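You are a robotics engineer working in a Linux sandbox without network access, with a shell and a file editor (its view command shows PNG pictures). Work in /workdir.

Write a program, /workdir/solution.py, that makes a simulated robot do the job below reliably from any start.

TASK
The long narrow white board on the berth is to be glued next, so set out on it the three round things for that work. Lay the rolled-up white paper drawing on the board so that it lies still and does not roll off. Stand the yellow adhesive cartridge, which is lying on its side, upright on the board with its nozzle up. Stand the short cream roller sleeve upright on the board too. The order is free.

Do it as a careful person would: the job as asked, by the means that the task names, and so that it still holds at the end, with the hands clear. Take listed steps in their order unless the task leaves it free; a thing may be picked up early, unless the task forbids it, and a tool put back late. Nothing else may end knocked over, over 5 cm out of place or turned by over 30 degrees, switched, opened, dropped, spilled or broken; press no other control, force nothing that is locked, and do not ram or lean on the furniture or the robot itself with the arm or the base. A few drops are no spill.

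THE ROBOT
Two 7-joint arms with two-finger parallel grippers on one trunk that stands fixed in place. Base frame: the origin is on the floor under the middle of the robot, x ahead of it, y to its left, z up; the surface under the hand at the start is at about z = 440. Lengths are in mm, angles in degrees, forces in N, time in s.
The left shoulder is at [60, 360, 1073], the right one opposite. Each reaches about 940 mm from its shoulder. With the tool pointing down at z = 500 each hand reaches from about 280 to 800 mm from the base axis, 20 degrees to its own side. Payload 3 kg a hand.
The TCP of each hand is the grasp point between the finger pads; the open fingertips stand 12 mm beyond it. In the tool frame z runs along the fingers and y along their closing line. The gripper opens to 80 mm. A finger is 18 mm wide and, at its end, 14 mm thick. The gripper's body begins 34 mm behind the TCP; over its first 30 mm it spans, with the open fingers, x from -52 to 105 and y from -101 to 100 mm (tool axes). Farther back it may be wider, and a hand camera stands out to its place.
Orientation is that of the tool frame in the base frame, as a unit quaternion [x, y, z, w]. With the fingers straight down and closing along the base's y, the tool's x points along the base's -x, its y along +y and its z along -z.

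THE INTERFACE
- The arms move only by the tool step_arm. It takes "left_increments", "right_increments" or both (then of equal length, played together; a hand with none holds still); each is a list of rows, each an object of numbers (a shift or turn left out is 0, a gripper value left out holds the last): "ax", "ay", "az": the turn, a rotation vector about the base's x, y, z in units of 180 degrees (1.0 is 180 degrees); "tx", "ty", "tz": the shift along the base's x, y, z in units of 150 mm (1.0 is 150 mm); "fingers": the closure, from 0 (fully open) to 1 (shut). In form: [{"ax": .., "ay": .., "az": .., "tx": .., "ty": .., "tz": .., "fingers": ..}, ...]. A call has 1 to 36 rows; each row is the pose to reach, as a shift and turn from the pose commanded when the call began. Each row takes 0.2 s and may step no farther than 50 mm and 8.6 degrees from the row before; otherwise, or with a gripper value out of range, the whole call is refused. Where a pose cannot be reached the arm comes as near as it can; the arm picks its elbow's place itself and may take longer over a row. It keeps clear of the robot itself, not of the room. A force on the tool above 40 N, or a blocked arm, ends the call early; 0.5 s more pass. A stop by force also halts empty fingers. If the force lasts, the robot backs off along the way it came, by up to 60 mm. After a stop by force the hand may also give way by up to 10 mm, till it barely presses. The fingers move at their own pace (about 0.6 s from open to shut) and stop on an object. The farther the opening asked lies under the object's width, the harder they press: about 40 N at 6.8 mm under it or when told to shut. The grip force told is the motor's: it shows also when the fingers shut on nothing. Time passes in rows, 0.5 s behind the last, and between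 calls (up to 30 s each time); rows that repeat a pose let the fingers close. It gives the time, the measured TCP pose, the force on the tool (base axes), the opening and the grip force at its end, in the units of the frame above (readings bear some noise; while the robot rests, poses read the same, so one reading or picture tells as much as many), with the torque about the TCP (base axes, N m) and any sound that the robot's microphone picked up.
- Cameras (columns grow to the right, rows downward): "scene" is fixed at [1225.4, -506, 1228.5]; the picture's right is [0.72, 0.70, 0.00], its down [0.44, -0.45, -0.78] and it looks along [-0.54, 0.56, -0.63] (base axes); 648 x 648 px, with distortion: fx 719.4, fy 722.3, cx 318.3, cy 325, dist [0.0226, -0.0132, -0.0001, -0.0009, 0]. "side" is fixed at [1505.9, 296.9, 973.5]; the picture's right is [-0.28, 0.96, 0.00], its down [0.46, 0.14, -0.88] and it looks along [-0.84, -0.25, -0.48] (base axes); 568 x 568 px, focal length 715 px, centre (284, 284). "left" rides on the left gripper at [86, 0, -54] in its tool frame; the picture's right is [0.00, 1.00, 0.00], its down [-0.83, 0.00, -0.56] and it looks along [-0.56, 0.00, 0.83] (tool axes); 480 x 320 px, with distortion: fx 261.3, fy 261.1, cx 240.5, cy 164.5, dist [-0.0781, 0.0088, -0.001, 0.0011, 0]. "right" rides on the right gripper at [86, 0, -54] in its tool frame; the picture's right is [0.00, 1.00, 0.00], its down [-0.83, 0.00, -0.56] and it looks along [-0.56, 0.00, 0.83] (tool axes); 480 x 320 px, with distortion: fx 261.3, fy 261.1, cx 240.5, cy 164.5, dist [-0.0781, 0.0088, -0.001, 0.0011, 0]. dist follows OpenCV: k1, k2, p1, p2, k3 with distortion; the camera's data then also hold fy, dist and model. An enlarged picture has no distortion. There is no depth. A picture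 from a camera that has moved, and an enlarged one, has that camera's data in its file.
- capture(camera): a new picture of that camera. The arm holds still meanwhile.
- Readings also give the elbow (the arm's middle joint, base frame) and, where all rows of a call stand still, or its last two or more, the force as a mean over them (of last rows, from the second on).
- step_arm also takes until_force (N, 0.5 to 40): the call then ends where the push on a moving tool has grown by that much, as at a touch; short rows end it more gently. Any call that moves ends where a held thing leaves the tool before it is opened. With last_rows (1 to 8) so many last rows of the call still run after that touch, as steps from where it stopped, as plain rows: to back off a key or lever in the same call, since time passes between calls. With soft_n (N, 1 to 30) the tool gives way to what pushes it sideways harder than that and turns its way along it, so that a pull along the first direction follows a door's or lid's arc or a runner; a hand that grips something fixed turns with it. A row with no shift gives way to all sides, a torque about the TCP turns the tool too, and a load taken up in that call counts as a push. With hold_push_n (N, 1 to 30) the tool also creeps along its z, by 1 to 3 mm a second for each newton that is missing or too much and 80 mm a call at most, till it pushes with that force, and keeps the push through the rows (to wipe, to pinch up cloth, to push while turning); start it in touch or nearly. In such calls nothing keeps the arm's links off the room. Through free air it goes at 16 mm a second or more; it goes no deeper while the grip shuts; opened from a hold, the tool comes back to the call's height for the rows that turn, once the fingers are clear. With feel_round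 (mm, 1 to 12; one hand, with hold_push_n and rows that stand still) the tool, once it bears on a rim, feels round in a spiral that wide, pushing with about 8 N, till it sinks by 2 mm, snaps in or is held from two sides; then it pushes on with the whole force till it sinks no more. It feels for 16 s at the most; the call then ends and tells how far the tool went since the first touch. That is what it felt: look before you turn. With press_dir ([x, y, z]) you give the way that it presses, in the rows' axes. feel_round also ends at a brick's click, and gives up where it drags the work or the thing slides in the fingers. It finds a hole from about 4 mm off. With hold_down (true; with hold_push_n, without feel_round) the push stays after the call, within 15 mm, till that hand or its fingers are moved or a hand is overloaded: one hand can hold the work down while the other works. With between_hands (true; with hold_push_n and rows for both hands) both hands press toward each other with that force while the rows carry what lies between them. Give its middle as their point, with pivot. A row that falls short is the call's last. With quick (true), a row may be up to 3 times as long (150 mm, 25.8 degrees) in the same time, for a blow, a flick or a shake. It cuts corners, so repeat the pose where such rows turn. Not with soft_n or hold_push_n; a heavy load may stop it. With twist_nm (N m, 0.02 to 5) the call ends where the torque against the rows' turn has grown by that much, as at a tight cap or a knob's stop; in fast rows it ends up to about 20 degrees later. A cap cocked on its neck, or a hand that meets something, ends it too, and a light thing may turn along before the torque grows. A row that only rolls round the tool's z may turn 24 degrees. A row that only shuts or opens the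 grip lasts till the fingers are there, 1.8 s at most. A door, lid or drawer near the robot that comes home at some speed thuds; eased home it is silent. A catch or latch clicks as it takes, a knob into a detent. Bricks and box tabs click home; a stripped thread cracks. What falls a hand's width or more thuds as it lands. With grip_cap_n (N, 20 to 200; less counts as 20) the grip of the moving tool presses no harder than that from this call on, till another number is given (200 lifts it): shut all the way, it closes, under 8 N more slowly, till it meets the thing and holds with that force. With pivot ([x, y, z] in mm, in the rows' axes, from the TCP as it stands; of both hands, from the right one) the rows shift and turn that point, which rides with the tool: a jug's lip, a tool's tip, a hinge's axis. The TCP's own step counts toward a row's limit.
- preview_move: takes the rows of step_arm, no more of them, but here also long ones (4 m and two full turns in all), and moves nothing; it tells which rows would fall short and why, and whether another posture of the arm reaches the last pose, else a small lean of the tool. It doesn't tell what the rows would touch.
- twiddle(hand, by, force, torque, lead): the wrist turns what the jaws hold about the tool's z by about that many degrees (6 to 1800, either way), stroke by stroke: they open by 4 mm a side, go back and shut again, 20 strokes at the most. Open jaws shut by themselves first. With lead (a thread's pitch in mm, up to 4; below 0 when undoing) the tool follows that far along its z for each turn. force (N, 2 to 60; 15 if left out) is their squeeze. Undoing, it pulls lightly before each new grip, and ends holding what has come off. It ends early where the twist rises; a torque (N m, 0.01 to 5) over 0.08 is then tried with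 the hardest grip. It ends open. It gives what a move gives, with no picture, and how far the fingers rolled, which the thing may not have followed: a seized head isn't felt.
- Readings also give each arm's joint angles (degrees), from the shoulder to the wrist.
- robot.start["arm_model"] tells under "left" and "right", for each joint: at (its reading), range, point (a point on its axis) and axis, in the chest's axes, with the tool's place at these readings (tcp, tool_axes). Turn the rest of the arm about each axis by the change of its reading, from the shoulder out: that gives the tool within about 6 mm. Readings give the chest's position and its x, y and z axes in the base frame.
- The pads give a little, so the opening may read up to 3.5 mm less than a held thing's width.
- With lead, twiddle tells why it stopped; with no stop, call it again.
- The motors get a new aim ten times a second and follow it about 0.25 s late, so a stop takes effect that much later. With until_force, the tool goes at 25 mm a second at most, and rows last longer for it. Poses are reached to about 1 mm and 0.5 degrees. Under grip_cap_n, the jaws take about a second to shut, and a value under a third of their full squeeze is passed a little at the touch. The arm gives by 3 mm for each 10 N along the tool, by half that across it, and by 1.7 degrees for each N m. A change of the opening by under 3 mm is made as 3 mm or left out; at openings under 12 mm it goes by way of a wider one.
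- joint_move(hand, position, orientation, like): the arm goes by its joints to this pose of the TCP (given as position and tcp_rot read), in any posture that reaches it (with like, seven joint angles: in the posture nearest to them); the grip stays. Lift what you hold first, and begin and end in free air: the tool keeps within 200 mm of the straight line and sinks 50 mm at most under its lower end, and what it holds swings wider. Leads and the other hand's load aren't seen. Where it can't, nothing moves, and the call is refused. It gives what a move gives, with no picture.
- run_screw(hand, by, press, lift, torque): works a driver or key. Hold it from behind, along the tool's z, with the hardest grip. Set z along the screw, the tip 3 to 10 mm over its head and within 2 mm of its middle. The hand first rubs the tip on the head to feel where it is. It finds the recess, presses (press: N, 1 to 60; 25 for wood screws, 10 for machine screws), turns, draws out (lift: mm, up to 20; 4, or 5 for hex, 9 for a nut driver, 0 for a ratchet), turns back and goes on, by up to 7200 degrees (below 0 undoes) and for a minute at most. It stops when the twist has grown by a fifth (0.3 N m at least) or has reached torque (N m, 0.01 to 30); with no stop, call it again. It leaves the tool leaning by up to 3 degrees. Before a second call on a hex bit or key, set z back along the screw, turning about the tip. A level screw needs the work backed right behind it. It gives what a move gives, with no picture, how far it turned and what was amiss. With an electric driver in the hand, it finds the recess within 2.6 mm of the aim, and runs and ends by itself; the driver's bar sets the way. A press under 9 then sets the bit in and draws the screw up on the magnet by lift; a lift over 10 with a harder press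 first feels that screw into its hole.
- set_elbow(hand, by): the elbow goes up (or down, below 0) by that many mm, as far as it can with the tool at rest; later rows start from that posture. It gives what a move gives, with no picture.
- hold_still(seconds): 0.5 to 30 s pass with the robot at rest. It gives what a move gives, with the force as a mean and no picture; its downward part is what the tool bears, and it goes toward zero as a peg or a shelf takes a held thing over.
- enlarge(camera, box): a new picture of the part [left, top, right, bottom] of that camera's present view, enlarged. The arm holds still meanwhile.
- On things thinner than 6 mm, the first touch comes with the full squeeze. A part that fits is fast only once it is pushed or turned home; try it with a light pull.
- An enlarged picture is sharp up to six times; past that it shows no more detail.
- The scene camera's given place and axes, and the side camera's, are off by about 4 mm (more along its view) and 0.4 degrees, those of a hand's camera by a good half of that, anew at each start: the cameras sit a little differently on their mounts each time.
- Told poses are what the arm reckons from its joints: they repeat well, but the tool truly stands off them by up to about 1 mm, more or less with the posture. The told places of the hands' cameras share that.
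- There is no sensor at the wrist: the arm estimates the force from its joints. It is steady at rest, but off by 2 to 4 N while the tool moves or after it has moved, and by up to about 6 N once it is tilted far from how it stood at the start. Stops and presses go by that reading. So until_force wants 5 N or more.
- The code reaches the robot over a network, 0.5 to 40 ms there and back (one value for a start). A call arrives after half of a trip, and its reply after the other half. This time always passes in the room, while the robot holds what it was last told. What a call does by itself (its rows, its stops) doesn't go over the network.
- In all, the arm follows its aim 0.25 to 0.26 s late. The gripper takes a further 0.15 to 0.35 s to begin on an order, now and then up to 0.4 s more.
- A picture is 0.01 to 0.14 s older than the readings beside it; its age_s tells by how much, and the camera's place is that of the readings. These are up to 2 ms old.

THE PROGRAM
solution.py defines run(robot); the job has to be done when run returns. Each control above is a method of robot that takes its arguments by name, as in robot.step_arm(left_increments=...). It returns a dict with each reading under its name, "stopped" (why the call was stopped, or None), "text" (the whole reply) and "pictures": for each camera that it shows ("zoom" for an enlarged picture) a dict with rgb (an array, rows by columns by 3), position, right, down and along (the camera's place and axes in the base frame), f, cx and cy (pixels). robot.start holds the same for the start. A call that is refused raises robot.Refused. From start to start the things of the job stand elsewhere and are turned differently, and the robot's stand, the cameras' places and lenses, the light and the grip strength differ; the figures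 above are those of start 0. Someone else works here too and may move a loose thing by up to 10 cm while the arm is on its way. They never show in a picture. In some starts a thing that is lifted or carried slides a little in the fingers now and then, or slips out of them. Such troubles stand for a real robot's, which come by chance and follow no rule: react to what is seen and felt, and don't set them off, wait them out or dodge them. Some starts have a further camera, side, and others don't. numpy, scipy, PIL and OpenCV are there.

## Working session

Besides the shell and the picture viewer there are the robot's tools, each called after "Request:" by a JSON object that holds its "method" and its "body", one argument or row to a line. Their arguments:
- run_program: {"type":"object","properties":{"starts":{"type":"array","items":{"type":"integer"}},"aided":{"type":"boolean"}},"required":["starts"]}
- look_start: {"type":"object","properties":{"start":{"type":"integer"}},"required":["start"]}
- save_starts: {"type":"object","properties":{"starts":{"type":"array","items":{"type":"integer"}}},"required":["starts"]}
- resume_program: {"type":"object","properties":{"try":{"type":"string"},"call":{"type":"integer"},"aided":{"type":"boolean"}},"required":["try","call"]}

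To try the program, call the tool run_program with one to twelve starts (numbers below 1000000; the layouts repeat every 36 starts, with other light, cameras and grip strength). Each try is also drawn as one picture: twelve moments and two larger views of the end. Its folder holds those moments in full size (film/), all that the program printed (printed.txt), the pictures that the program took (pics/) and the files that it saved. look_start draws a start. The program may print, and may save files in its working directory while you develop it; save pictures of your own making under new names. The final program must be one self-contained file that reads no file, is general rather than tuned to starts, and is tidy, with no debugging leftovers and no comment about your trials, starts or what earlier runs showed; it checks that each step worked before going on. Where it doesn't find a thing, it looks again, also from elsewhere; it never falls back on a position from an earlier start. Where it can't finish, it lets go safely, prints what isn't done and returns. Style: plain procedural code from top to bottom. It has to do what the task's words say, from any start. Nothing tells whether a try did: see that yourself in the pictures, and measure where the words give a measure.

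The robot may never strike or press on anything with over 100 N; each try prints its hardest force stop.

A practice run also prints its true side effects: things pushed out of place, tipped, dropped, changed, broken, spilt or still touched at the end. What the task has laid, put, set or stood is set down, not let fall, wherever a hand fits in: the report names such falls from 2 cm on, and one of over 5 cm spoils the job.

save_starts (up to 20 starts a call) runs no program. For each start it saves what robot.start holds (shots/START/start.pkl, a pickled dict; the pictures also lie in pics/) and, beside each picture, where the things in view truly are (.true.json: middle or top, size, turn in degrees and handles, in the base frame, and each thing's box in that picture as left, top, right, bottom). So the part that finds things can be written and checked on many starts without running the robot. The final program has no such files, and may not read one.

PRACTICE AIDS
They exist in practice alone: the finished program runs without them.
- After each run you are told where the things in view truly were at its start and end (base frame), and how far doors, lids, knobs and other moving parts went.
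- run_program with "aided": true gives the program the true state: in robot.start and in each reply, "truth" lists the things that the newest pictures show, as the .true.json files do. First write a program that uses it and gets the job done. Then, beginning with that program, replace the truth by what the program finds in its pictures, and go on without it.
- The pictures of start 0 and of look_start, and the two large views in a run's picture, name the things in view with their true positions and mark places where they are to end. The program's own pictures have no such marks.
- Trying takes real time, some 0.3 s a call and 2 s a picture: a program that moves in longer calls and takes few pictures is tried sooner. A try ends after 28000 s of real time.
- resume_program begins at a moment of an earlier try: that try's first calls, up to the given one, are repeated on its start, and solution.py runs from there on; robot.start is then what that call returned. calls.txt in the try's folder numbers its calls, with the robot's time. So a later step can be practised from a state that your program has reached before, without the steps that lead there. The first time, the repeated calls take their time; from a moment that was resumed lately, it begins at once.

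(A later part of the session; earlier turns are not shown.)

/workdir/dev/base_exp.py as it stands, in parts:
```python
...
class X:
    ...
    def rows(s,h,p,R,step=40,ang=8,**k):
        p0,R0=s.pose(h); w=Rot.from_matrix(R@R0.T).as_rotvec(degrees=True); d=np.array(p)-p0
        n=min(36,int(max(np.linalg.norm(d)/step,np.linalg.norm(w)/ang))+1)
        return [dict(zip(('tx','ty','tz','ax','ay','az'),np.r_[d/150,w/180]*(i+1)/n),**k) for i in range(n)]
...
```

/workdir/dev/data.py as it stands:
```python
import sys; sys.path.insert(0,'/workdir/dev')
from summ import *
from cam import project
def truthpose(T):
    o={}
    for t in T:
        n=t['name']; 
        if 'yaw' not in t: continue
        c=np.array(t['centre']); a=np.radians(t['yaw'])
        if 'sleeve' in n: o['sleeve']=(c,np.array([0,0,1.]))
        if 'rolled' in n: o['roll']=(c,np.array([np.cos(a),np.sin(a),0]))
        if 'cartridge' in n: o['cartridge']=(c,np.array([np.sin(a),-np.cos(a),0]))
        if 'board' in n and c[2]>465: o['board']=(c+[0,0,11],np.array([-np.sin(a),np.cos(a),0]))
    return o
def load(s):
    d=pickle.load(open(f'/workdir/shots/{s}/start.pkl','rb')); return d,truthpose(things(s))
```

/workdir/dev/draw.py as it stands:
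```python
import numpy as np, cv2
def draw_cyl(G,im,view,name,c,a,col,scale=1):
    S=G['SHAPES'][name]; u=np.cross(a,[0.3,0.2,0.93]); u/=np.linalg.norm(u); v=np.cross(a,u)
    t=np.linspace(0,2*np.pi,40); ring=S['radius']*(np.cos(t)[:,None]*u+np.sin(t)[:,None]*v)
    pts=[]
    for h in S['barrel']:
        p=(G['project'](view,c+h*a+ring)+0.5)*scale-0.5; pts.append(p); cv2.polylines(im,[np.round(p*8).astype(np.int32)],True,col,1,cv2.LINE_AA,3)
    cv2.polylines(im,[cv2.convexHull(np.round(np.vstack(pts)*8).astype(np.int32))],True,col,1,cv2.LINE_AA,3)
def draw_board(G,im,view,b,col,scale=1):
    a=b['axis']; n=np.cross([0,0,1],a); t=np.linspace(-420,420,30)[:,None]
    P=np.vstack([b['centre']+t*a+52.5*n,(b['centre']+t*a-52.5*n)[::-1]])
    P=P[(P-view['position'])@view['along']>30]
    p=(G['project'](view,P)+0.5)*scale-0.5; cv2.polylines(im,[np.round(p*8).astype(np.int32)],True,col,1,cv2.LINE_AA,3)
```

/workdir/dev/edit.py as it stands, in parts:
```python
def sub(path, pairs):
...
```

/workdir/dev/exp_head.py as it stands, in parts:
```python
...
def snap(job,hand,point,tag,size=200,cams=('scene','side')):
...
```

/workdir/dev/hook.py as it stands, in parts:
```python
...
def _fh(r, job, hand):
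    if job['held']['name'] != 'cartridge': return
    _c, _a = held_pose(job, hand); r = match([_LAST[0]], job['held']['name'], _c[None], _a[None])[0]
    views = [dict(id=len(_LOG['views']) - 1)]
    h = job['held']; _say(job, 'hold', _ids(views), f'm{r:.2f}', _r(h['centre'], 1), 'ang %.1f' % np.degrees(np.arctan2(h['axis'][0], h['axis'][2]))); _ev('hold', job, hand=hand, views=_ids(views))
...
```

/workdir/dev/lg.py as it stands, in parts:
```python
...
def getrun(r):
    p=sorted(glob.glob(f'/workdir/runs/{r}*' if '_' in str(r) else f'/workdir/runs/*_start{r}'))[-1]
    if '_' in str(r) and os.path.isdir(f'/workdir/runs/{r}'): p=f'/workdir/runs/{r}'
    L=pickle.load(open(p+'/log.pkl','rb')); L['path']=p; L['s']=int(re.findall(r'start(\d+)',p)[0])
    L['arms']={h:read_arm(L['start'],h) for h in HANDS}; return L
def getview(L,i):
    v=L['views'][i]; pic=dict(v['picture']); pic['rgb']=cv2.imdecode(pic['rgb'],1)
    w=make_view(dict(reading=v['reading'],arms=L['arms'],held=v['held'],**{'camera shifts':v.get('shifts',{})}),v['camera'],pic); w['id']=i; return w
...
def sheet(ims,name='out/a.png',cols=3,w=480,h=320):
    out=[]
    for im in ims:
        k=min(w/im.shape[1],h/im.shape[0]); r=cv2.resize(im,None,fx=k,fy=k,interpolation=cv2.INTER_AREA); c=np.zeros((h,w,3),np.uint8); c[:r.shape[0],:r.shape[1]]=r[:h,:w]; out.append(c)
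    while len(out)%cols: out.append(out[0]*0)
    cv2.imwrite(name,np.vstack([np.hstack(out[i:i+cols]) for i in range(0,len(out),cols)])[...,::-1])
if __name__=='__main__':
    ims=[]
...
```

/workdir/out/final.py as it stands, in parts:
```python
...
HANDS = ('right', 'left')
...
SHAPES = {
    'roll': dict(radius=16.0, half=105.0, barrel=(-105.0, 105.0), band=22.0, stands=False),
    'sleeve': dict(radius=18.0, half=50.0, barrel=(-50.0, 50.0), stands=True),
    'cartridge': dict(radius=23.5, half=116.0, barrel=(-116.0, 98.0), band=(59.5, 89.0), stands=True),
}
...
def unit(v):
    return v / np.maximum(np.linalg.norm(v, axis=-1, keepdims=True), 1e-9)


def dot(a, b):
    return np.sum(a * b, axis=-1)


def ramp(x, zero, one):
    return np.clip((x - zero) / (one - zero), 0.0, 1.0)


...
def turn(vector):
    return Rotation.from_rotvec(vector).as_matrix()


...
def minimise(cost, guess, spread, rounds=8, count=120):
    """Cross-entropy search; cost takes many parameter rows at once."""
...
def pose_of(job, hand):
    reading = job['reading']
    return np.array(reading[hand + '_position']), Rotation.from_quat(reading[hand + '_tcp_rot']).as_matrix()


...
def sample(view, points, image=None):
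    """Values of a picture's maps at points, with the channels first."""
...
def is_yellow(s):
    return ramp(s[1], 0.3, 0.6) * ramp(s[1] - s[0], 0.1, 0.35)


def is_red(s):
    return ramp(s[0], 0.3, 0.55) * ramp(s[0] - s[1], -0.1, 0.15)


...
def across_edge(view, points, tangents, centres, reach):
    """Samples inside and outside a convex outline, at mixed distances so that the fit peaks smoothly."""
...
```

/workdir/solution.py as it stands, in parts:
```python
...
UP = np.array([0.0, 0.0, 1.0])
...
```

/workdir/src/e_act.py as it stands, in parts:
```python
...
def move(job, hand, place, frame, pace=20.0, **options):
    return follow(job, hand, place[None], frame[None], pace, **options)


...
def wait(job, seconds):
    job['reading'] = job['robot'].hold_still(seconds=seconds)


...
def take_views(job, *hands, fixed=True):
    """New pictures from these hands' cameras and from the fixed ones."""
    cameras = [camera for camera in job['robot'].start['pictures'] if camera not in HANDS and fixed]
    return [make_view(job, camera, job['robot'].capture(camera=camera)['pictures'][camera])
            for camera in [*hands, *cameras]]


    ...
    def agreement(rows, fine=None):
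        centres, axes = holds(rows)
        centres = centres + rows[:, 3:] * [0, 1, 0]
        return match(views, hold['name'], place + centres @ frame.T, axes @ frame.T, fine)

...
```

View /workdir/out/a.png

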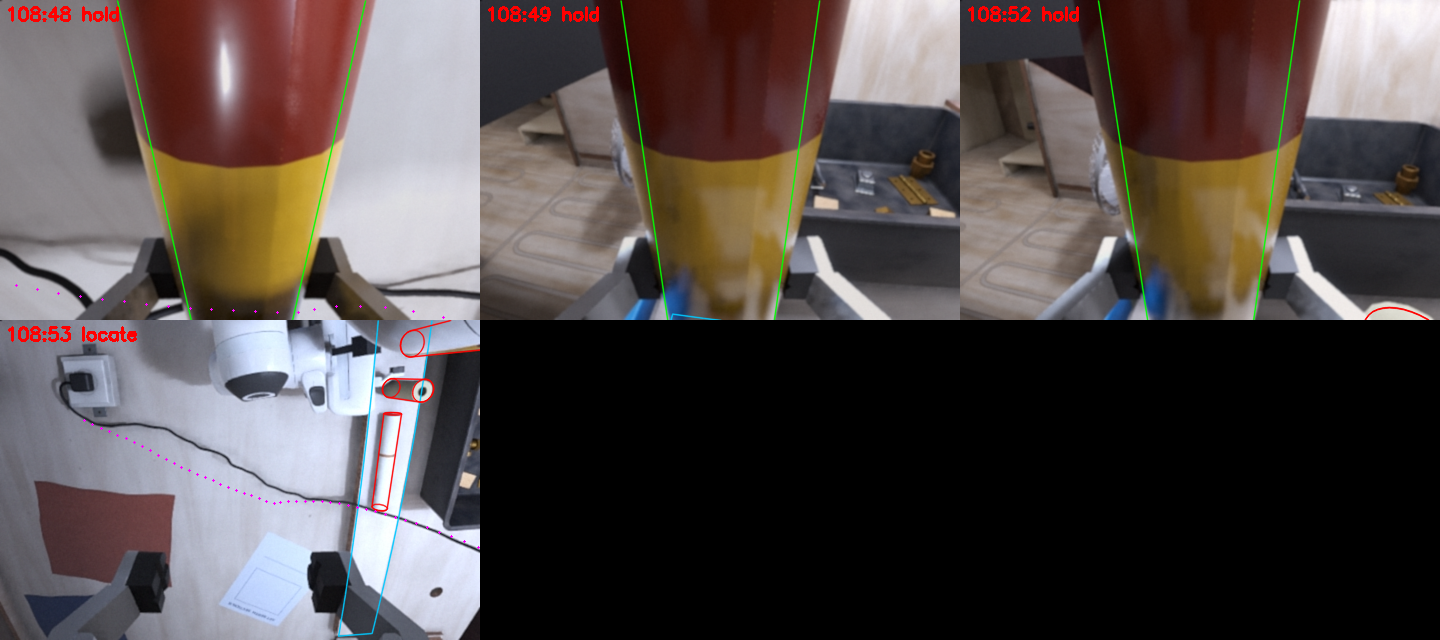

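```bash
cd /workdir && sed -n 1,260p src/b_see.py
```

```text
# ---------------------------------------------------------------- pictures

def project(view, points):
    """Pixels of points; those behind or far beside the camera fall outside the picture."""
    axes = np.array([view['right'], view['down'], view['along']], np.float32)
    local = (points - view['position']).astype(np.float32) @ axes.T
    depth = np.maximum(local[..., 2], 1e-3)
    x, y = np.clip(local[..., 0] / depth, -9, 9), np.clip(local[..., 1] / depth, -9, 9)
    r = np.minimum(x * x + y * y, 2.0)
    k1, k2, p1, p2, k3 = (float(k) for k in view['dist'])
    gain = 1 + r * (k1 + r * (k2 + r * k3))
    return np.stack([view['f'] * (x * gain + 2 * p1 * x * y + p2 * (r + 2 * x * x)) + view['cx'],
                     view['fy'] * (y * gain + 2 * p2 * x * y + p1 * (r + 2 * y * y)) + view['cy']],
                    axis=-1).astype(np.float32)


def cast(view, pixels, height):
    """Where the rays through pixels meet a level plane (very far off if they miss it)."""
    matrix = np.array([[view['f'], 0, view['cx']], [0, view['fy'], view['cy']], [0, 0, 1]])
    flat = cv2.undistortPoints(np.array(pixels, float).reshape(-1, 1, 2), matrix, view['dist'])[:, 0]
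    rays = view['along'] + flat[:, :1] * view['right'] + flat[:, 1:] * view['down']
    return view['position'] + rays * ((height - view['position'][2]) / np.minimum(rays[:, 2:], -1e-3))


def sample(view, points, image=None):
    """Values of a picture's maps at points, with the channels first."""
    image = view['maps'] if image is None else image
    pixels = project(view, points).reshape(-1, 2)
    padded = np.vstack([pixels, np.zeros((-len(pixels) % 1024, 2), np.float32)]).reshape(-1, 1024, 2)
    values = cv2.remap(image, padded, None, cv2.INTER_LINEAR).reshape(padded.size // 2, -1)[:len(pixels)]
    return np.ascontiguousarray(values.T).reshape(-1, *points.shape[:-1])


def pixel_size(view, point):
    return max(dot(point - view['position'], view['along']), 40.0) / view['f']


def blank_balls(view, mask, centres, radii):
    for centre, radius, pixel in zip(centres, radii, project(view, centres)):
        depth = dot(centre - view['position'], view['along'])
        if depth > radius and np.linalg.norm(centre - view['position']) < 2 * depth:
            cv2.circle(mask, (int(pixel[0]), int(pixel[1])), int(1.15 * radius * view['f'] / depth) + 2, 0, -1)


def robot_free(job, view):
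    """1 where the picture is not covered by the robot."""
    free = np.ones(view['rgb'].shape[:2], np.uint8)
    for hand in HANDS:
        if hand != view['camera']:
            blank_balls(view, free, *whole_arm_balls(job, hand))
            continue
        place, frame = pose_of(job, hand)
        for side in (-1, 1):
            corners = np.array([(x, side * (opening_of(job, hand) / 2 + y), z) for x in (-11, 11) for y, z in
                                ((-2, 13), (17, 13), (-2, -12), (28, -22), (3, -36), (34, -36))])
            cv2.fillConvexPoly(free, cv2.convexHull(project(view, place + corners @ frame.T).astype(np.int32)), 0)
    return free


def make_view(job, camera, picture):
    """A picture with four maps: red over green, green over blue, lightness (all against the berth) and free."""
    view = {key: np.array(picture[key], float) for key in ('position', 'right', 'down', 'along')}
    view.update(camera=camera, rgb=picture['rgb'], f=float(picture['f']), fy=float(picture.get('fy', picture['f'])),
                cx=float(picture['cx']), cy=float(picture['cy']), slack=6.0 if camera in HANDS else 12.0,
                dist=np.zeros(5) if picture.get('dist') is None else np.array(picture['dist'], float))
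    view['position'] += job['camera shifts'].get(camera, 0.0)
    rgb = view['rgb'].astype(np.float32)
    soft = np.log(cv2.GaussianBlur(rgb, (0, 0), 0.9) + 6)
    light = np.log(cv2.GaussianBlur(rgb.mean(axis=2), (0, 0), 0.6) + 6)
    maps = np.dstack([soft[..., 0] - soft[..., 1], soft[..., 1] - soft[..., 2], light, robot_free(job, view)])
    plain = (np.abs(maps[..., :2]).max(axis=2) < 0.2) & (light > np.log(80)) & (maps[..., 3] > 0)
    maps[..., :2] *= 1 + 1.2 * ramp(np.exp(light) - 6, 185, 245)[..., None]        # bright colours come out paler
    burnt = ramp(rgb.min(axis=2), 240, 254)
    neutral = np.median(maps[plain & (burnt == 0)], axis=0) if (plain & (burnt == 0)).sum() > 500 else [0, 0, 5.1]
    maps[..., :2] -= (1 - burnt[..., None]) * neutral[:2]
    maps[..., 2] -= neutral[2]
    view['maps'] = maps.astype(np.float32)
    return view


def is_yellow(s):
    return ramp(s[1], 0.3, 0.6) * ramp(s[1] - s[0], 0.1, 0.35)


def is_red(s):
    return ramp(s[0], 0.3, 0.55) * ramp(s[0] - s[1], -0.1, 0.15)


def is_cream(s):
    return ramp(s[1], 0.05, 0.13) * ramp(s[1] - s[0], 0.02, 0.08) * ramp(s[1], 0.45, 0.33) * ramp(s[2], -1.8, -1.3)


def is_white(s):
    return ramp(np.hypot(s[0] + 0.02, s[1] + 0.01), 0.13, 0.05) * ramp(s[2], -1.5, -0.9)


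def is_blue(s):
    return ramp(s[0], -0.25, -0.45) * ramp(s[1], -0.1, -0.25) * ramp(s[2], -1.9, -1.4)


def is_brown(s):
    return ramp(s[0], 0.06, 0.15) * ramp(s[1], 0.01, 0.08) * ramp(s[0], 0.5, 0.35) * ramp(s[1], 0.45, 0.3)


def contrast(inner, outer):
    step = np.sqrt(((inner[0] + inner[1] - outer[0] - outer[1]) / 0.1) ** 2 + ((inner[2] - outer[2]) / 0.12) ** 2)
    return step ** 2 / (1 + step ** 2)


# ---------------------------------------------------------------- how well a shape fits the pictures

def across_edge(view, points, tangents, centres, reach):
    """Samples inside and outside a convex outline, at mixed distances so that the fit peaks smoothly."""
    out = unit(np.cross(tangents, points - view['position']))
    mixed = reach * np.sqrt(0.1 + 0.9 * (np.arange(points.shape[1]) * 0.382 % 1))
    out *= (np.sign(dot(out, points - centres[:, None])) * mixed)[..., None]
    inner, outer = sample(view, points - out), sample(view, points + out)
    return inner, outer, inner[3] * outer[3]


def cylinder_clues(view, name, centres, axes, reach):
    """For many poses of a thing: a list of (share, agreement from 0 to 1, seen from 0 to 1)."""
    shape = SHAPES[name]
    radius, low, high = shape['radius'] - 1.2, shape['barrel'][0] + 1.2, shape['barrel'][1] - 1.2      # blur slims it
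    height = dot(view['position'] - centres, axes)[:, None]
    beside = view['position'] - centres - height * axes
    facing, axis = unit(beside)[:, None], axes[:, None]
    sideways = np.cross(axis, facing)
    graze = np.arccos(np.minimum(radius / np.linalg.norm(beside, axis=1, keepdims=True), 0.99))

    def radial(angle):
        return np.cos(angle)[..., None] * facing + np.sin(angle)[..., None] * sideways

    def skin(along, angle):
        along, angle = np.broadcast_arrays(along, angle)
        return centres[:, None] + along[..., None] * axis + radius * radial(angle)

    def flanks(stations):
        angles = graze * np.repeat([-1, 1], len(stations))
        return across_edge(view, skin(np.tile(stations, 2), angles), axis, centres, reach)

    stations = np.linspace(low + 6, high - 6, 16)
    sides = flanks(stations)
    fan, ends_at = np.tile(np.linspace(-0.75, 0.75, 8), 2), np.repeat([low, high], 8)
    faces_us = (height - ends_at) * np.sign(ends_at) > 0
    angles = np.where(faces_us, np.pi + fan * (np.pi - graze), fan * graze)
    ends = across_edge(view, skin(ends_at, angles), radial(angles + np.pi / 2), centres, reach)
    body = sample(view, skin(np.repeat(stations[::3], 3), graze * np.tile([-0.5, 0.0, 0.5], 6)))
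    around = graze * np.array([-0.55, -0.2, 0.2, 0.55])

    if name == 'sleeve':
        end = centres[:, None] + np.sign(height)[..., None] * high * axis
        bore = sample(view, end + np.linspace(-0.6, 0.6, 7)[:, None] * radius * sideways)
        shows = ramp((np.abs(height) - high) / np.linalg.norm(beside, axis=1, keepdims=True), 0.2, 0.5)
        hole = ramp(bore[2].max(axis=1) - bore[2][:, 1:-1].min(axis=1), 0.15, 0.6)[:, None]
        clues = [(share, ramp(is_cream(inner) - is_cream(outer), 0.0, 0.7), seen)
                 for share, (inner, outer, seen) in ((0.4, sides), (0.3, ends))]
        return clues + [(0.15, is_cream(body), body[3]), (0.15, hole, shows * bore[3].min(axis=1, keepdims=True))]
    if name == 'cartridge':
        def side_on(along):                      # the glossy barrel pales where it is seen along its length
            return ramp(np.arctan2(np.linalg.norm(beside, axis=1, keepdims=True), np.abs(height - along)), 0.45, 0.8)

        clues = [(share, np.maximum(is_yellow(inner), is_red(inner)) * (1 - is_yellow(outer)), seen * shows)
                 for share, (inner, outer, seen), shows in ((0.45, sides, side_on(np.tile(stations, 2))),
                                                            (0.1, ends, side_on(ends_at)),
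                                                            (0.9, ends, faces_us * (1 - side_on(ends_at))))]
        clues.append((0.2, np.maximum(is_yellow(body), is_red(body)), body[3] * side_on(np.repeat(stations[::3], 3))))
        for share, edge, way in ((0.2, shape['band'][0], 1), (0.05, shape['band'][1], -1)):
            steps = way * min(reach, 9) * np.array([0.5, 1.0, 0.35, 0.75])
            red, yellow = sample(view, skin(edge + steps, around)), sample(view, skin(edge - steps, around))
            clues.append((share, is_red(red) * is_yellow(yellow), red[3] * yellow[3] * side_on(edge)))
        return clues
    beyond = flanks(np.array([low - 32, low - 24, low - 16, high + 16, high + 24, high + 32]))
    clues = [(0.45, is_white(sides[0]) * contrast(*sides[:2]), sides[2]), (0.1, contrast(*ends[:2]), ends[2]),
             (0.1, 1 - contrast(*beyond[:2]), beyond[2]), (0.08, is_white(body), body[3])]
    shifts = np.r_[-reach - 6, reach + 6, np.arange(-(reach // 4), reach // 4 + 1) * 3]
    band = np.stack([sample(view, skin(shape['band'] + shift, around)) for shift in shifts], axis=1)
    warmth = band[0] + band[1]
    stripe = ramp(warmth[2:].max(axis=0) - warmth[:2].max(axis=0), 0.03, 0.22)
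    return clues + [(0.27, stripe * is_white(band[:, 0]) * is_white(band[:, 1]), band[3].min(axis=0))]


def board_clues(view, centres, axes, reach):
    """The same for poses of the board: a white top with edges all round and brown sawn sides."""
    along, across = axes[:, None], np.cross(UP, axes)[:, None]
    clues = []
    for share, tangent, normal, length, width, count in ((0.33, along, across, BOARD_LENGTH, BOARD_WIDTH, 20),
                                                         (0.07, across, along, BOARD_WIDTH, BOARD_LENGTH, 4)):
        stations = ((np.arange(count) + 0.5) / count - 0.5)[:, None] * length
        for out in (normal, -normal):
            edge = centres[:, None] + stations * tangent + out * width / 2
            inner, outer, seen = across_edge(view, edge, tangent, centres, reach)
            shows = ramp(dot(unit(view['position'] - edge), out), 0.05, 0.2)
            side = sample(view, edge - UP * BOARD_THICKNESS / 2)
            agreement = contrast(inner, outer) * (1 - shows * (1 - 0.5 * is_brown(side) - 0.5 * is_brown(outer)))
            clues.append((share, is_white(inner) * agreement, seen))
    top = sample(view, centres[:, None] + np.linspace(-0.45, 0.45, 15)[:, None] * BOARD_LENGTH * along)
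    return clues + [(0.2, is_white(top) * ramp(top[2], -1.3, -0.3), top[3])]


def match(views, name, centres, axes, fine=None, prior=0.28):
    """Agreement of poses with the pictures, from 0 to 1; it tends to the prior where little is seen.

    Edges may be off by each camera's slack, or by about as many mm as fine says.
    """
    total, weight = np.zeros((2, len(centres)))
    for view in views:
        size = pixel_size(view, centres.mean(axis=0))
        reach = max(2.5 * size, fine) if fine else view['slack']
        clues = (board_clues(view, centres, axes, reach) if name == 'board'
                 else cylinder_clues(view, name, centres, axes, reach))
        trust = 1.0 if view['camera'] in HANDS else 0.6
        for share, agreement, seen in clues:
            total += trust * share * (agreement * seen).mean(axis=1)
            weight += trust * share * seen.mean(axis=1)
    return (total + 0.18 * prior) / (weight + 0.18)


# ---------------------------------------------------------------- finding the board and the things

SURE = 0.56                                      # a match above this is taken as a sighting


def in_workspace(points):
    return (points[:, 0] > 0) & (np.hypot(points[:, 0], points[:, 1]) < 1150)


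def on_board(board, points):
    """Points along and across the board, from its middle."""
    offset = points - board['centre']
    return dot(offset, board['axis']), dot(offset, np.cross(UP, board['axis']))


def support_height(board, points):
    along, across = on_board(board, points)
    return np.where((np.abs(along) < BOARD_LENGTH / 2) & (np.abs(across) < BOARD_WIDTH / 2), BOARD_Z, BERTH_Z)


def poses_from(job, name, standing, rows):
    """Poses at rest for rows of x, y, yaw and pitch; the board's axis points away from the robot."""
    centres = np.c_[rows[:, :2], np.full(len(rows), BOARD_Z)]
    if name == 'board':
        axes = direction(rows[:, 2])
        return centres, axes * np.where(dot(axes, centres) < 0, -1, 1)[:, None]
    shape = SHAPES[name]
    if standing:
        centres[:, 2] = support_height(job['board'], centres) + shape['half']
        return centres, np.tile(UP, (len(rows), 1))
    axes = direction(rows[:, 2], rows[:, 3])
    offsets = np.linspace(*shape['barrel'], 15)[:, None] * axes[:, None]
    ground = support_height(job['board'], centres[:, None] + offsets)
    centres[:, 2] = (ground - offsets[..., 2]).max(axis=1) + shape['radius'] * np.cos(rows[:, 3])
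    return centres, axes


def resting_pose(job, name, standing, row):
    centres, axes = poses_from(job, name, standing, row[None])
    return dict(name=name, standing=standing, row=row, centre=centres[0], axis=axes[0], lost=False)
```

```bash
cd /workdir && for f in runs/0*/printed.txt; do awk -v f=$(basename $(dirname $f)) '/grasps cartridge/{c=1} /grasps (roll|sleeve)/{c=0} c&&/\] hold /{ $1="";$2=""; gsub(/, /,","); s=s" |"$0} END{if(s) print f, s}' $f; done | cut -c1-230; cat dev/t_hold.py | head -40
```

```text
008_start1  |  [46,47,48] m0.74 [-55.4,0.0,9.6] ang 103.7 |  [49] m0.51 [-55.4,0.0,9.6] ang 103.7 |  [50] m0.51 [-55.4,0.0,9.6] ang 103.7 |  [57,58,59] m0.57 [-45.8,0.0,11.1] ang 107.3 |  [60] m0.50 [-45.8,0.0,11.1] ang 107.3 |  [
011_start0  |  [47] m0.76 [-13.8,0.0,-2.2] ang 84.8 |  [48] m0.63 [-11.9,0.0,-1.4] ang 86.5 |  [49] m0.57 [-12.2,0.0,-0.9] ang 86.8
011_start13  |  [41] m0.75 [-10.7,0.0,1.0] ang 90.1 |  [42] m0.62 [-10.9,0.0,0.4] ang 89.4 |  [43] m0.59 [-10.5,0.0,0.4] ang 89.8
011_start17  |  [64] m0.76 [-8.9,0.0,-0.1] ang 90.0 |  [65] m0.59 [-9.0,0.0,-0.5] ang 90.2 |  [66] m0.59 [-8.5,0.0,0.6] ang 90.7
011_start43  |  [49] m0.60 [-12.5,0.0,8.0] ang 56.8 |  [50] m0.61 [-12.7,0.0,7.8] ang 56.8 |  [51] m0.62 [-13.9,0.0,8.4] ang 52.9 |  [52] m0.61 [-17.0,0.0,16.2] ang 56.3 |  [53] m0.64 [-17.3,0.0,19.9] ang 60.3 |  [54] m0.65 [-13.4
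016_start40  |  [37] m0.70 [-8.8,0.0,0.9] ang 84.1 |  [38] m0.65 [-9.8,0.0,-0.3] ang 83.4 |  [41] m0.67 [-12.8,0.0,-0.3] ang 80.7
016_start45  |  [45] m0.75 [-10.2,0.0,0.7] ang 86.1 |  [46] m0.62 [-8.9,0.0,-0.3] ang 87.6 |  [49] m0.60 [-9.2,0.0,-0.6] ang 87.2
016_start53  |  [30] m0.74 [9.9,0.0,1.8] ang 89.9 |  [31] m0.74 [9.7,0.0,1.9] ang 91.5 |  [34] m0.73 [10.4,0.0,1.8] ang 91.5
016_start54  |  [46] m0.73 [2.2,0.0,1.0] ang 91.1 |  [47] m0.75 [-1.0,0.0,3.9] ang 90.6 |  [50] m0.74 [-1.2,0.0,4.2] ang 90.8
017_start87  |  [31] m0.75 [-3.0,0.0,6.2] ang 88.2 |  [32] m0.70 [-3.0,0.0,6.2] ang 88.7 |  [35] m0.69 [-3.3,0.0,5.9] ang 87.6
017_start92  |  [48] m0.77 [4.9,0.0,3.2] ang 84.3 |  [49] m0.72 [6.3,0.0,2.1] ang 86.7 |  [52] m0.72 [7.5,0.0,2.7] ang 86.8
021_start80  |  [18] m0.72 [4.0,0.0,2.1] ang 90.4 |  [19] m0.75 [3.0,0.0,2.6] ang 90.4 |  [22] m0.72 [2.8,0.0,3.7] ang 90.4
022_start108  |  [48] m0.73 [0.7,0.0,3.4] ang 89.3 |  [49] m0.65 [-6.5,0.0,2.6] ang 79.9 |  [52] m0.61 [-6.2,0.0,3.1] ang 80.5
022_start112  |  [34] m0.76 [6.9,0.0,2.1] ang 88.2 |  [35] m0.74 [1.9,0.0,4.3] ang 88.8 |  [38] m0.70 [2.1,0.0,4.2] ang 88.6
022_start116  |  [28] m0.74 [0.6,0.0,5.5] ang 88.9 |  [29] m0.70 [-0.9,0.0,6.6] ang 88.9 |  [32] m0.76 [-7.7,0.0,7.9] ang 88.9
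022_start121  |  [40] m0.58 [10.6,0.0,1.9] ang 91.4 |  [41] m0.58 [3.6,0.0,2.3] ang 85.7 |  [44] m0.60 [4.2,0.0,2.4] ang 86.0
022_start123  |  [28] m0.76 [3.2,0.0,1.1] ang 90.8 |  [29] m0.68 [2.8,0.0,1.2] ang 90.9 |  [32] m0.69 [2.4,0.0,1.5] ang 90.9
022_start131  |  [28] m0.74 [-6.9,0.0,4.9] ang 89.9 |  [29] m0.45 [-6.9,0.0,4.9] ang 89.9 |  [32] m0.41 [-6.9,0.0,4.9] ang 89.9
import sys; sys.path.insert(0,'/workdir/dev')
import lg
from lg import *
ims=[]
for r in sys.argv[2:]:
    L=getrun(r); prev=None
    for e in L['events']:
        if e['kind']!='hold' or e['held']['name']!=sys.argv[1]: continue
        i=e['views'][0]; job=getjob(L,e); job["held"]=h0=(prev if L["views"][i]["held"]["centre"][0]*(prev or dict(centre=[0]))["centre"][0]>0 else None) or L['views'][i]['held']; v=getview(L,i); lg.take_views=lambda *a,**k:[v]
        lg.fit_hold(job,e['hand']); prev=job['held']; c,a=held_pose(job,e['hand']); m=match([v],sys.argv[1],c[None],a[None],1.2)[0]
        f=lambda h:f"{np.round(h['centre']).astype(int)[::2]} {np.degrees(np.arctan2(h['axis'][0],h['axis'][2])):.0f}"
        im=v['rgb'].copy(); draw.draw_cyl(vars(lg),im,v,sys.argv[1],c,a,(0,255,0)); im=im[:,100:380].copy()
        cv2.putText(im,f"{L['s']}:{i} m{m:.2f}"+(' kept' if job['held'] is h0 else ''),(3,22),0,0.8,(255,0,0),2); cv2.putText(im,f(job['held']),(3,50),0,0.8,(255,0,0),2); ims.append(im)
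sheet(ims,cols=9,w=168,h=192)
```

```bash
cd /workdir && cat > dev/holdset.py <<'EOF'
import sys; sys.path.insert(0,'/workdir/dev')
import lg
from lg import *
def holdset(runs):
    out=[]
    for r in runs:
        L=getrun(r); n=0
        for e in L['events']:
            if e['kind']!='hold' or e['held']['name']!='cartridge': continue
            i=[j for j in e['views'] if L['views'][j]['camera'] in HANDS][0]
            out.append((r,L,e,i,n)); n+=1
    return out
RUNS='011_start0 011_start13 011_start17 016_start40 016_start45 016_start53 016_start54 017_start87 017_start92 021_start80 022_start108 022_start112 022_start116 022_start121 022_start123 022_start131'.split()
if __name__=='__main__':
    ims=[]
    for r,L,e,i,n in holdset(RUNS):
        if n>1: continue
        v=getview(L,i); im=v['rgb'][:,60:420].copy()
        cv2.putText(im,f"{L['s']}:{i}",(3,22),0,0.8,(0,255,0),2); ims.append(im)
    sheet(ims,cols=8,w=216,h=192)
EOF
python3 dev/holdset.py
```

```text
(no output)
```

View /workdir/out/a.png

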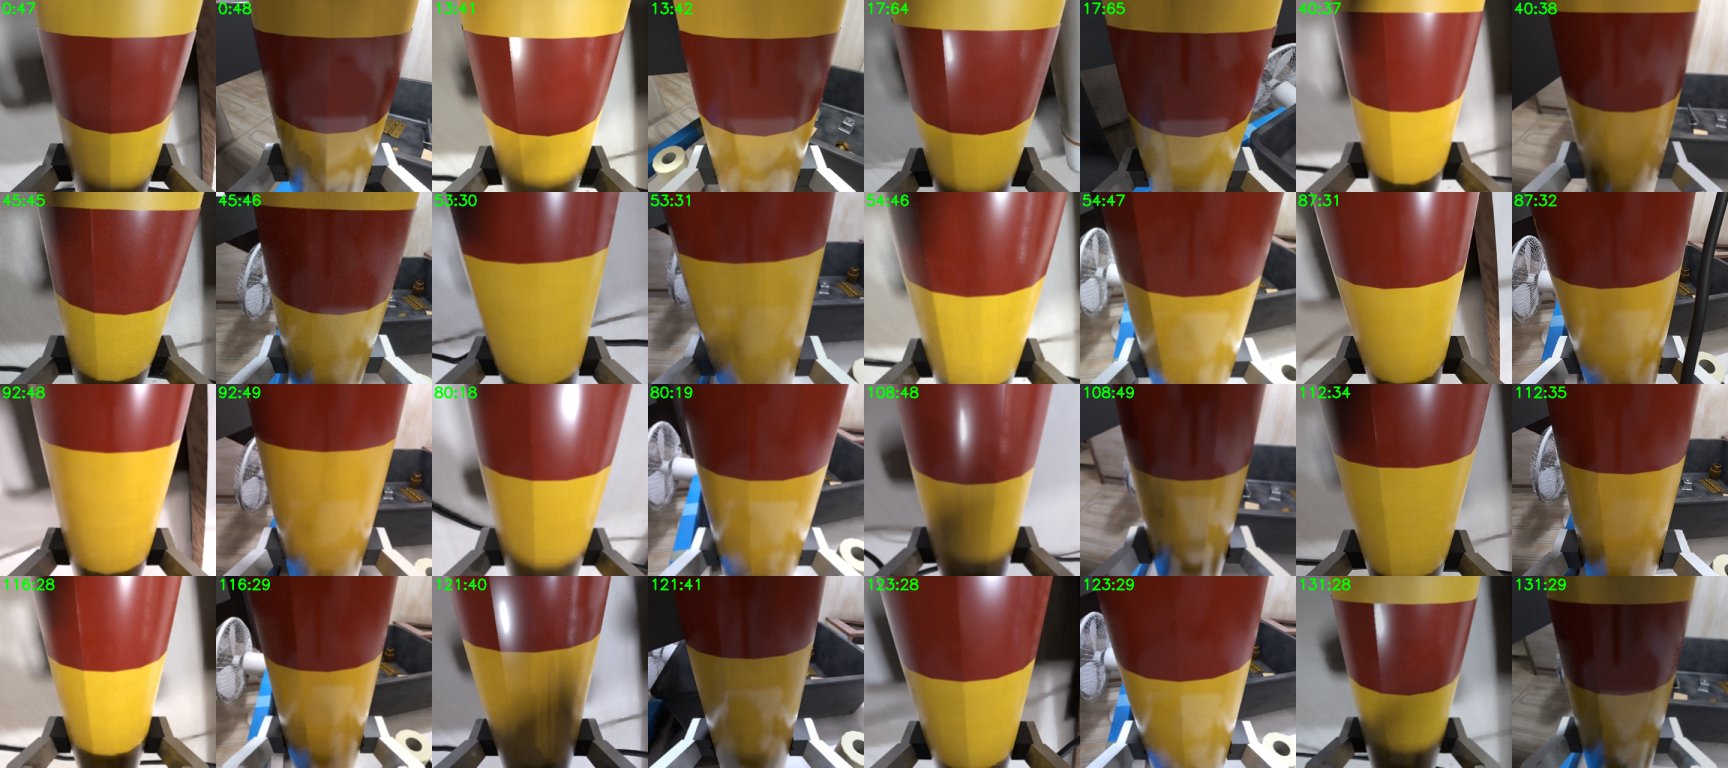

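```bash
cd /workdir && cat > dev/t_hold2.py <<'EOF'
import sys; sys.path.insert(0,'/workdir/dev')
import lg
from lg import *
from holdset import holdset, RUNS
def agree(view, centres, axes, reach):
    shape=SHAPES['cartridge']; radius=shape['radius']-RIN
    height = dot(view['position'] - centres, axes)[:, None]
    beside = view['position'] - centres - height * axes
    facing, axis = unit(beside)[:, None], axes[:, None]
    sideways = np.cross(axis, facing)
    graze = np.arccos(np.minimum(radius / np.linalg.norm(beside, axis=1, keepdims=True), 0.99))
    def skin(along, angle):
        along, angle = np.broadcast_arrays(along, angle)
        return centres[:, None] + along[..., None] * axis + radius * (np.cos(angle)[..., None] * facing + np.sin(angle)[..., None] * sideways)
    st=np.tile(np.linspace(-10,100,30),2); sg=np.repeat([-1,1],30)
    inner,outer,seen=across_edge(view,skin(st,graze*sg),axis,centres,reach)
    step=np.sqrt(((inner[0]-outer[0])/0.15)**2+((inner[1]-outer[1])/0.15)**2+((inner[2]-outer[2])/0.3)**2)
    e=step**2/(1+step**2)*(1-np.maximum(is_yellow(outer),is_red(outer)))
    tot=0.6*(e*seen).sum(1)/(seen.sum(1)+4)
    around = graze * np.linspace(-0.6,0.6,8)
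    steps = 2*reach*np.tile([0.5, 1.0, 0.35, 0.75],2)
    a,b=sample(view, skin(59.5 + steps, around)), sample(view, skin(59.5 - steps, around))
    tot+=0.4*(ramp((a[0]-a[1])-(b[0]-b[1]),0.1,0.5)*a[3]*b[3]).mean(1)
    return tot
def fit(view,hold,place,frame,start=np.zeros(4)):
    def holds(rows):
        swung = turn(rows[:, :1] * [0, 1, 0]); axes = swung @ hold['axis']
        return swung @ hold['centre'] + rows[:, 1:2] * axes + rows[:, 2:3] * np.cross([0, 1, 0], axes), axes
    def ag(rows,reach):
        c,a=holds(rows); c=c+rows[:,3:]*[0,1,0]
        return agree(view,place+c@frame.T,a@frame.T,reach)
    row=np.zeros(4)
    for fine, spread in ((5.0, [0.2, 12, 4, 1.5]), (2.5, [0.06, 4, 3, 1.5]), (1.0, [0.03, 2, 1.5, 0.7])):
        row, _ = minimise(lambda rows: np.abs(rows) @ [0.2, 0.002, 0.006, 0.004] - ag(rows, fine), row, spread)
    c,a=holds(row[None]); return c[0],a[0],ag(row[None],1.0)[0],row
RIN=float(sys.argv[1]) if len(sys.argv)>1 else 0.3
ims=[];last=None
for r,L,e,i,n in holdset(RUNS):
    v=getview(L,i); p,F=pose_of(dict(reading=L['views'][i]['reading']),e['hand'])
    if n==0:
        h0=dict(centre=np.array([0,0,2.]),axis=np.array([1.,0,0])); print(); print(r[4:].ljust(9),'nom %.0f'%np.degrees(np.arctan2(*L['views'][i]['held']['axis'][::2])),end=' ')
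    res=[]
    for sw in (0,0.25,-0.25):
        R=turn(np.array([0,sw,0])); c,a,m,row=fit(v,dict(centre=R@h0['centre'],axis=R@h0['axis']),p,F); res.append((c,a,m,row))
    c,a,m,row=res[0]
    print('| m%.2f [%3.0f %3.0f]'%(m,c[0],c[2]),'/'.join('%.0f'%np.degrees(np.arctan2(x[1][0],x[1][2])) for x in res),end=' ')
    if n==1:
        im=v['rgb'].copy(); draw.draw_cyl(vars(lg),im,v,'cartridge',p+F@(c+row[3]*np.array([0,1,0])),F@a,(0,255,0)); ims.append(im[:,60:420])
sheet(ims,cols=6,w=252,h=224)
EOF
python3 dev/t_hold2.py
```

```text
start0    nom 90 | m0.79 [ -6   0] 91/93/90 | m0.85 [ -6  -1] 90/92/90 | m0.87 [ -7   1] 90/92/90 
start13   nom 90 | m0.85 [ -6   0] 92/94/91 | m0.88 [ -6  -1] 91/93/91 | m0.88 [ -6  -2] 90/92/90 
start17   nom 90 | m0.84 [ -3  -0] 92/94/92 | m0.89 [ -4  -1] 92/95/92 | m0.86 [ -3   0] 93/95/93 
start40   nom 90 | m0.83 [ -3   3] 88/88/88 | m0.89 [ -3   3] 89/90/89 | m0.88 [ -3   2] 89/89/88 
start45   nom 90 | m0.80 [ -2   2] 92/92/91 | m0.87 [ -2   1] 91/93/91 | m0.88 [ -3  -1] 90/93/89 
start53   nom 90 | m0.89 [ 14   1] 92/92/91 | m0.84 [ 14  -0] 92/95/90 | m0.88 [ 13  -1] 91/92/90 
start54   nom 90 | m0.82 [  6  -1] 92/93/92 | m0.86 [  8  -1] 93/94/92 | m0.87 [  6  -1] 92/94/93 
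start87   nom 90 | m0.83 [  5   0] 90/90/89 | m0.83 [  6   1] 92/92/90 | m0.86 [  5  -0] 90/90/89 
start92   nom 90 | m0.79 [ 11   3] 90/92/86 | m0.89 [ 11   2] 91/91/91 | m0.89 [ 12   2] 90/91/90 
start80   nom 90 | m0.82 [  5   1] 90/91/89 | m0.87 [  5   1] 91/92/91 | m0.87 [  5   2] 91/91/90 
start108  nom 90 | m0.82 [  2   2] 90/90/89 | m0.87 [  2   4] 89/89/88 | m0.87 [  3   4] 90/90/88 
start112  nom 90 | m0.84 [ 10   1] 92/92/91 | m0.89 [  4   2] 89/89/88 | m0.89 [  4   2] 89/89/89 
start116  nom 90 | m0.83 [  1   4] 88/88/86 | m0.88 [  2   2] 89/89/88 | m0.87 [ -2   2] 88/88/87 
start121  nom 90 | m0.85 [ 10   2] 91/91/91 | m0.89 [  8   3] 89/89/89 | m0.89 [  7   2] 89/89/88 
start123  nom 90 | m0.82 [  4  -0] 90/92/90 | m0.84 [  5  -0] 91/92/92 | m0.87 [  4  -0] 91/93/92 
start131  nom 90 | m0.85 [ -4   3] 89/89/88 | m0.87 [ -5   3] 89/89/88 | m0.86 [ -5   3] 89/89/87 
```

```bash
cd /workdir && cat > /tmp/e1.py <<'EOF'
import sys; sys.path.insert(0,'/workdir/dev')
from edit import sub
sub('src/b_see.py',[
(('def cylinder_clues(view, name, centres, axes, reach):','    def flanks(stations):'),
'''def seen_barrels(view, centres, axes, radius):
    """Cylinders as a camera sees them. Angles round them count from the side that faces the camera.

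    It gives the camera's height along them and distance from them, the angle at which its sight grazes them,
    and two functions: the outward direction at an angle, and the point of the skin at a height and an angle.
    """
    height = dot(view['position'] - centres, axes)[:, None]
    beside = view['position'] - centres - height * axes
    distance, facing = np.linalg.norm(beside, axis=1, keepdims=True), unit(beside)[:, None]
    sideways = np.cross(axes[:, None], facing)

    def radial(angle):
        return np.cos(angle)[..., None] * facing + np.sin(angle)[..., None] * sideways

    def skin(along, angle):
        along, angle = np.broadcast_arrays(along, angle)
        return centres[:, None] + along[..., None] * axes[:, None] + radius * radial(angle)

    return height, distance, np.arccos(np.minimum(radius / distance, 0.99)), radial, skin


def held_match(view, centres, axes, reach):
    """Agreement of poses of the cartridge with a picture from close by, in which its rims mirror the room."""
    *_, graze, _, skin = seen_barrels(view, centres, axes, SHAPES['cartridge']['radius'] - 0.3)
    rims = skin(np.tile(np.linspace(-10, 100, 30), 2), graze * np.repeat([-1, 1], 30))
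    inner, outer, seen = across_edge(view, rims, axes[:, None], centres, reach)
    step = sum(((inner[i] - outer[i]) / scale) ** 2 for i, scale in enumerate((0.15, 0.15, 0.3)))
    outline = step / (1 + step) * (1 - np.maximum(is_yellow(outer), is_red(outer)))
    steps, around = reach * np.tile([1.0, 2.0, 0.7, 1.5], 2), graze * np.linspace(-0.6, 0.6, 8)
    red, yellow = (sample(view, skin(SHAPES['cartridge']['band'][0] + way * steps, around)) for way in (1, -1))
    band = ramp(red[0] - red[1] - yellow[0] + yellow[1], 0.1, 0.5) * red[3] * yellow[3]
    return 0.6 * (outline * seen).sum(axis=1) / (seen.sum(axis=1) + 4) + 0.4 * band.mean(axis=1)


def cylinder_clues(view, name, centres, axes, reach):
    """For many poses of a thing: a list of (share, agreement from 0 to 1, seen from 0 to 1)."""
    shape, axis = SHAPES[name], axes[:, None]
    radius, low, high = shape['radius'] - 1.2, shape['barrel'][0] + 1.2, shape['barrel'][1] - 1.2    # blur slims it
    height, distance, graze, radial, skin = seen_barrels(view, centres, axes, radius)

    def flanks(stations):'''),
("bore = sample(view, end + np.linspace(-0.6, 0.6, 7)[:, None] * radius * sideways)","bore = sample(view, end + np.linspace(-0.6, 0.6, 7)[:, None] * radius * radial(np.pi / 2))"),
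("ramp((np.abs(height) - high) / np.linalg.norm(beside, axis=1, keepdims=True), 0.2, 0.5)","ramp((np.abs(height) - high) / distance, 0.2, 0.5)"),
("np.arctan2(np.linalg.norm(beside, axis=1, keepdims=True), np.abs(height - along))","np.arctan2(distance, np.abs(height - along))"),
])
EOF
cat dev/edit.py; cat dev/exp_head.py; cat dev/exp4.py; sed -n 1,40p runs/022_start108/calls.txt | tr '\n' ';'
```

```text
def sub(path, pairs):
    s=open(path).read()
    for a,b in pairs:
        if isinstance(a,tuple):
            i=s.index(a[0]); j=s.index(a[1],i) if a[1] else len(s); s=s[:i]+b+s[j:]
        else:
            assert a in s,(path,a); s=s.replace(a,b)
    open(path,'w').write(s)


# ======================= experiment helpers
_SH=[]
def snap(job,hand,point,tag,size=200,cams=('scene','side')):
    rb=job['robot']; d=job['reading']; row=[]
    print(tag,np.round(pose_of(job,hand)[0]),'w',d[hand+'_gripper_width'],'g',d[hand+'_grip_force'],'F',d[hand+'_contact_force'],(d['stopped'] or '')[:80])
    for cam in cams:
        try:
            if cam in HANDS: im=rb.capture(camera=cam)['pictures'][cam]['rgb']
            else:
                if cam not in job: 
                    p=rb.capture(camera=cam)['pictures'][cam]; job[cam]=dict({k:np.array(p[k],float) for k in('position','right','down','along')},f=p['f'],fy=p['f'],cx=p['cx'],cy=p['cy'],dist=np.zeros(5),n=p['rgb'].shape[0])
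                v=job[cam]; u=project(v,np.array([point]))[0]; r=size/pixel_size(v,point); u=np.clip(u,r,v['n']-r-1)
                im=rb.enlarge(camera=cam,box=[int(u[0]-r),int(u[1]-r),int(u[0]+r),int(u[1]+r)])['pictures']['zoom']['rgb']
        except rb.Refused as e: print(cam,e); continue
        im=cv2.resize(np.ascontiguousarray(im),(300,300),interpolation=cv2.INTER_AREA); im=(255*(im/255.)**0.7).astype(np.uint8); cv2.putText(im,tag,(3,15),0,0.5,(255,0,0),1); row.append(im)
    _SH.append(np.vstack(row)); n=5; S=_SH+[_SH[0]*0]*(-len(_SH)%n if len(_SH)>n else 0)
    cv2.imwrite('sheet.png',np.vstack([np.hstack(S[i:i+n]) for i in range(0,len(S),n)])[...,::-1])
def run(robot):
    job=dict(robot=robot,reading=robot.start,held=None); h='right'; p,F=pose_of(job,h); e=p-105*F[:,0]+2*F[:,2]
    toward=unit(-F[:,0]*[1,1,0]); pitch=np.arcsin(-F[2,0])
    way=unit(np.array([0.4,0.92,0])); yaw=np.arctan2(np.cross(toward,-way)[2],dot(toward,-way))*YAW
    def pose(s,d):
        R=turn(s*yaw*UP)@turn(min(1,2*s)*(np.radians(40)+pitch)*np.cross(UP,toward))
        return e+min(1,3*s)*45*UP+d*(0.87*way+0.5*UP)+R@(p-e),R@F
    c=e+[0,50,60]
    last=0
    for s in (0.5,1):
        P=[pose(a,0) for a in np.linspace(last,s,7)[1:]]; last=s
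        follow(job,h,np.array([x[0] for x in P]),np.array([x[1] for x in P]),20.0); wait(job,0.6); snap(job,h,c,f'turn{s}',330,('scene',))
    for d in (40,70,100,125,150,175,200,240):
        move(job,h,*pose(1,d),8.0); wait(job,0.6); snap(job,h,c,f'd{d}',330,('scene',))
    print(' '*3000)
YAW=0.9
1 2.8 s step_arm;2 5.2 s step_arm;3 5.2 s capture;4 5.3 s capture;5 5.3 s capture;6 5.5 s capture;7 16.6 s step_arm;8 19.4 s step_arm;9 19.4 s capture;10 23.2 s step_arm;11 26.1 s step_arm;12 26.1 s capture;13 26.2 s capture;14 26.3 s capture;15 58.0 s step_arm;16 58.0 s capture;17 60.2 s step_arm;18 60.2 s capture;19 63.4 s step_arm;20 65.8 s step_arm;21 70.3 s step_arm;22 74.7 s step_arm;23 76.2 s hold_still;24 81.8 s step_arm;25 84.9 s step_arm;26 84.9 s capture;27 85.1 s capture;28 88.7 s step_arm;29 90.4 s step_arm;30 91.9 s step_arm;31 93.4 s step_arm;32 94.9 s step_arm;33 96.2 s step_arm;34 97.9 s step_arm;35 99.9 s hold_still;36 99.9 s capture;37 99.9 s capture;38 100.0 s capture;39 100.1 s capture;40 109.4 s step_arm;
```

```bash
cd /workdir && python3 - <<'EOF'
s=open('/tmp/e1.py').read().replace("\n    def flanks(stations):'''),","\n'''),")
s+='''
sub('src/e_act.py',[
(('    hold, (place, frame), views = job[\\'held\\'], pose_of(job, hand), take_views','    def holds(rows):'),
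"""    hold, (place, frame), (view,) = job['held'], pose_of(job, hand), take_views(job, hand, fixed=False)

"""),
(('    def agreement(rows, fine=None):','        centres, axes = holds(row[None])'),
"""    def agreement(rows, reach):
        centres, axes = holds(rows)
        return held_match(view, place + (centres + rows[:, 3:] * [0, 1, 0]) @ frame.T, axes @ frame.T, reach)

    row = np.zeros(4)
    for reach, spread in ((5.0, [0.2, 12, 4, 1.5]), (2.5, [0.06, 4, 3, 1.5]), (1.0, [0.03, 2, 1.5, 0.7])):
        row, _ = minimise(lambda rows: np.abs(rows) @ [0.2, 0.002, 0.006, 0.004] - agreement(rows, reach), row, spread)
    if agreement(row[None], 1.0)[0] > 0.65:
"""),
("[hover, 70 * way, 0.0], name)[0]","[hover, 70 * way - radius * UP, -radius * UP], name)[0]"),
])
'''
exec(s)
EOF
sed -i "s/r = match(\[_LAST\[0\]\], job\['held'\]\['name'\], _c\[None\], _a\[None\])\[0\]/r = held_match(_LAST[0], _c[None], _a[None], 1.0)[0]/" dev/hook.py
cat > dev/exp5.py <<'EOF'
def run(robot):
    job=dict(robot=robot,reading=robot.start,held=None); h='right'; p,F=pose_of(job,h)
    a=F[:,0]*np.sign(F[2,0]); print(a)
    c=p-100*a
    snap(job,h,c,'d0',260,('scene',))
    for d in (20,40,60,80,100,120,140,160,180):
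        move(job,h,p+d*unit(a*[1,1,0.7]),F,8.0); wait(job,0.6); snap(job,h,c,f'd{d}',260,('scene',))
        if np.linalg.norm(job['reading']['right_contact_force'])>20: break
    print(' '*3000)
EOF
cat src/*.py dev/exp_head.py dev/exp5.py > solution.py
```

```text
(no output)
```

Request:
{"method": "resume_program", "body": {
  "try": "022_start123",
  "call": 22
}}

```text
start 123: the program ran to its end; ended at 89 s after 29 calls; force stops 0; side effects: plan joinery is still touched; picture: runs/023_start123/film.png
truly, at the start (base frame, mm): roller sleeve middle [744.0, -185.0, 490.0], turned -97.0 degrees; lining board middle [700.0, 86.0, 473.0], turned -86.0 degrees; rolled joinery drawing middle [570.0, -249.0, 466.0], turned 174.0 degrees; bonding adhesive cartridge middle [538.0, -80.0, 463.0], turned -108.0 degrees; work light cord middle [619.0, -30.0, 797.0]; oak wedge middle [610.0, 290.0, 454.0], turned -103.0 degrees; brass tee middle [533.0, 289.0, 459.0], turned -95.0 degrees; lining board middle [720.0, 98.0, 451.0], turned -88.0 degrees; parts crate middle [480.0, 345.0, 502.0], turned -87.0 degrees; small clamp middle [348.0, -114.0, 449.0], turned -80.0 degrees; brass hinge middle [610.0, 405.0, 447.0], turned -79.0 degrees; door catch middle [525.0, 405.0, 455.0], turned -99.0 degrees; bronze union middle [640.0, 455.0, 469.0], turned -90.0 degrees; deck cleat middle [440.0, 405.0, 460.0], turned -87.0 degrees; brass hinge middle [355.0, 405.0, 447.0], turned -102.0 degrees
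truly, at the end (base frame, mm): roller sleeve middle [744.0, -185.0, 490.0], turned -97.0 degrees; lining board middle [700.0, 86.0, 473.0], turned -86.0 degrees; rolled joinery drawing middle [740.0, 71.0, 728.0], turned 77.0 degrees; bonding adhesive cartridge middle [538.0, -80.0, 463.0], turned -108.0 degrees; work light cord middle [603.0, 13.0, 794.0]; lining board middle [720.0, 98.0, 451.0], turned -88.0 degrees; oak wedge middle [610.0, 290.0, 454.0], turned -103.0 degrees; brass tee middle [533.0, 289.0, 459.0], turned -95.0 degrees; drawing sheet middle [950.0, -140.0, 440.0], its own corners [[868.0, 22.0, 440.0], [770.0, -163.0, 440.0], [1032.0, -303.0, 440.0], [1130.0, -117.0, 440.0]], 100% lying open; brass hinge middle [610.0, 405.0, 447.0], turned -79.0 degrees; parts crate middle [480.0, 345.0, 502.0], turned -87.0 degrees
```

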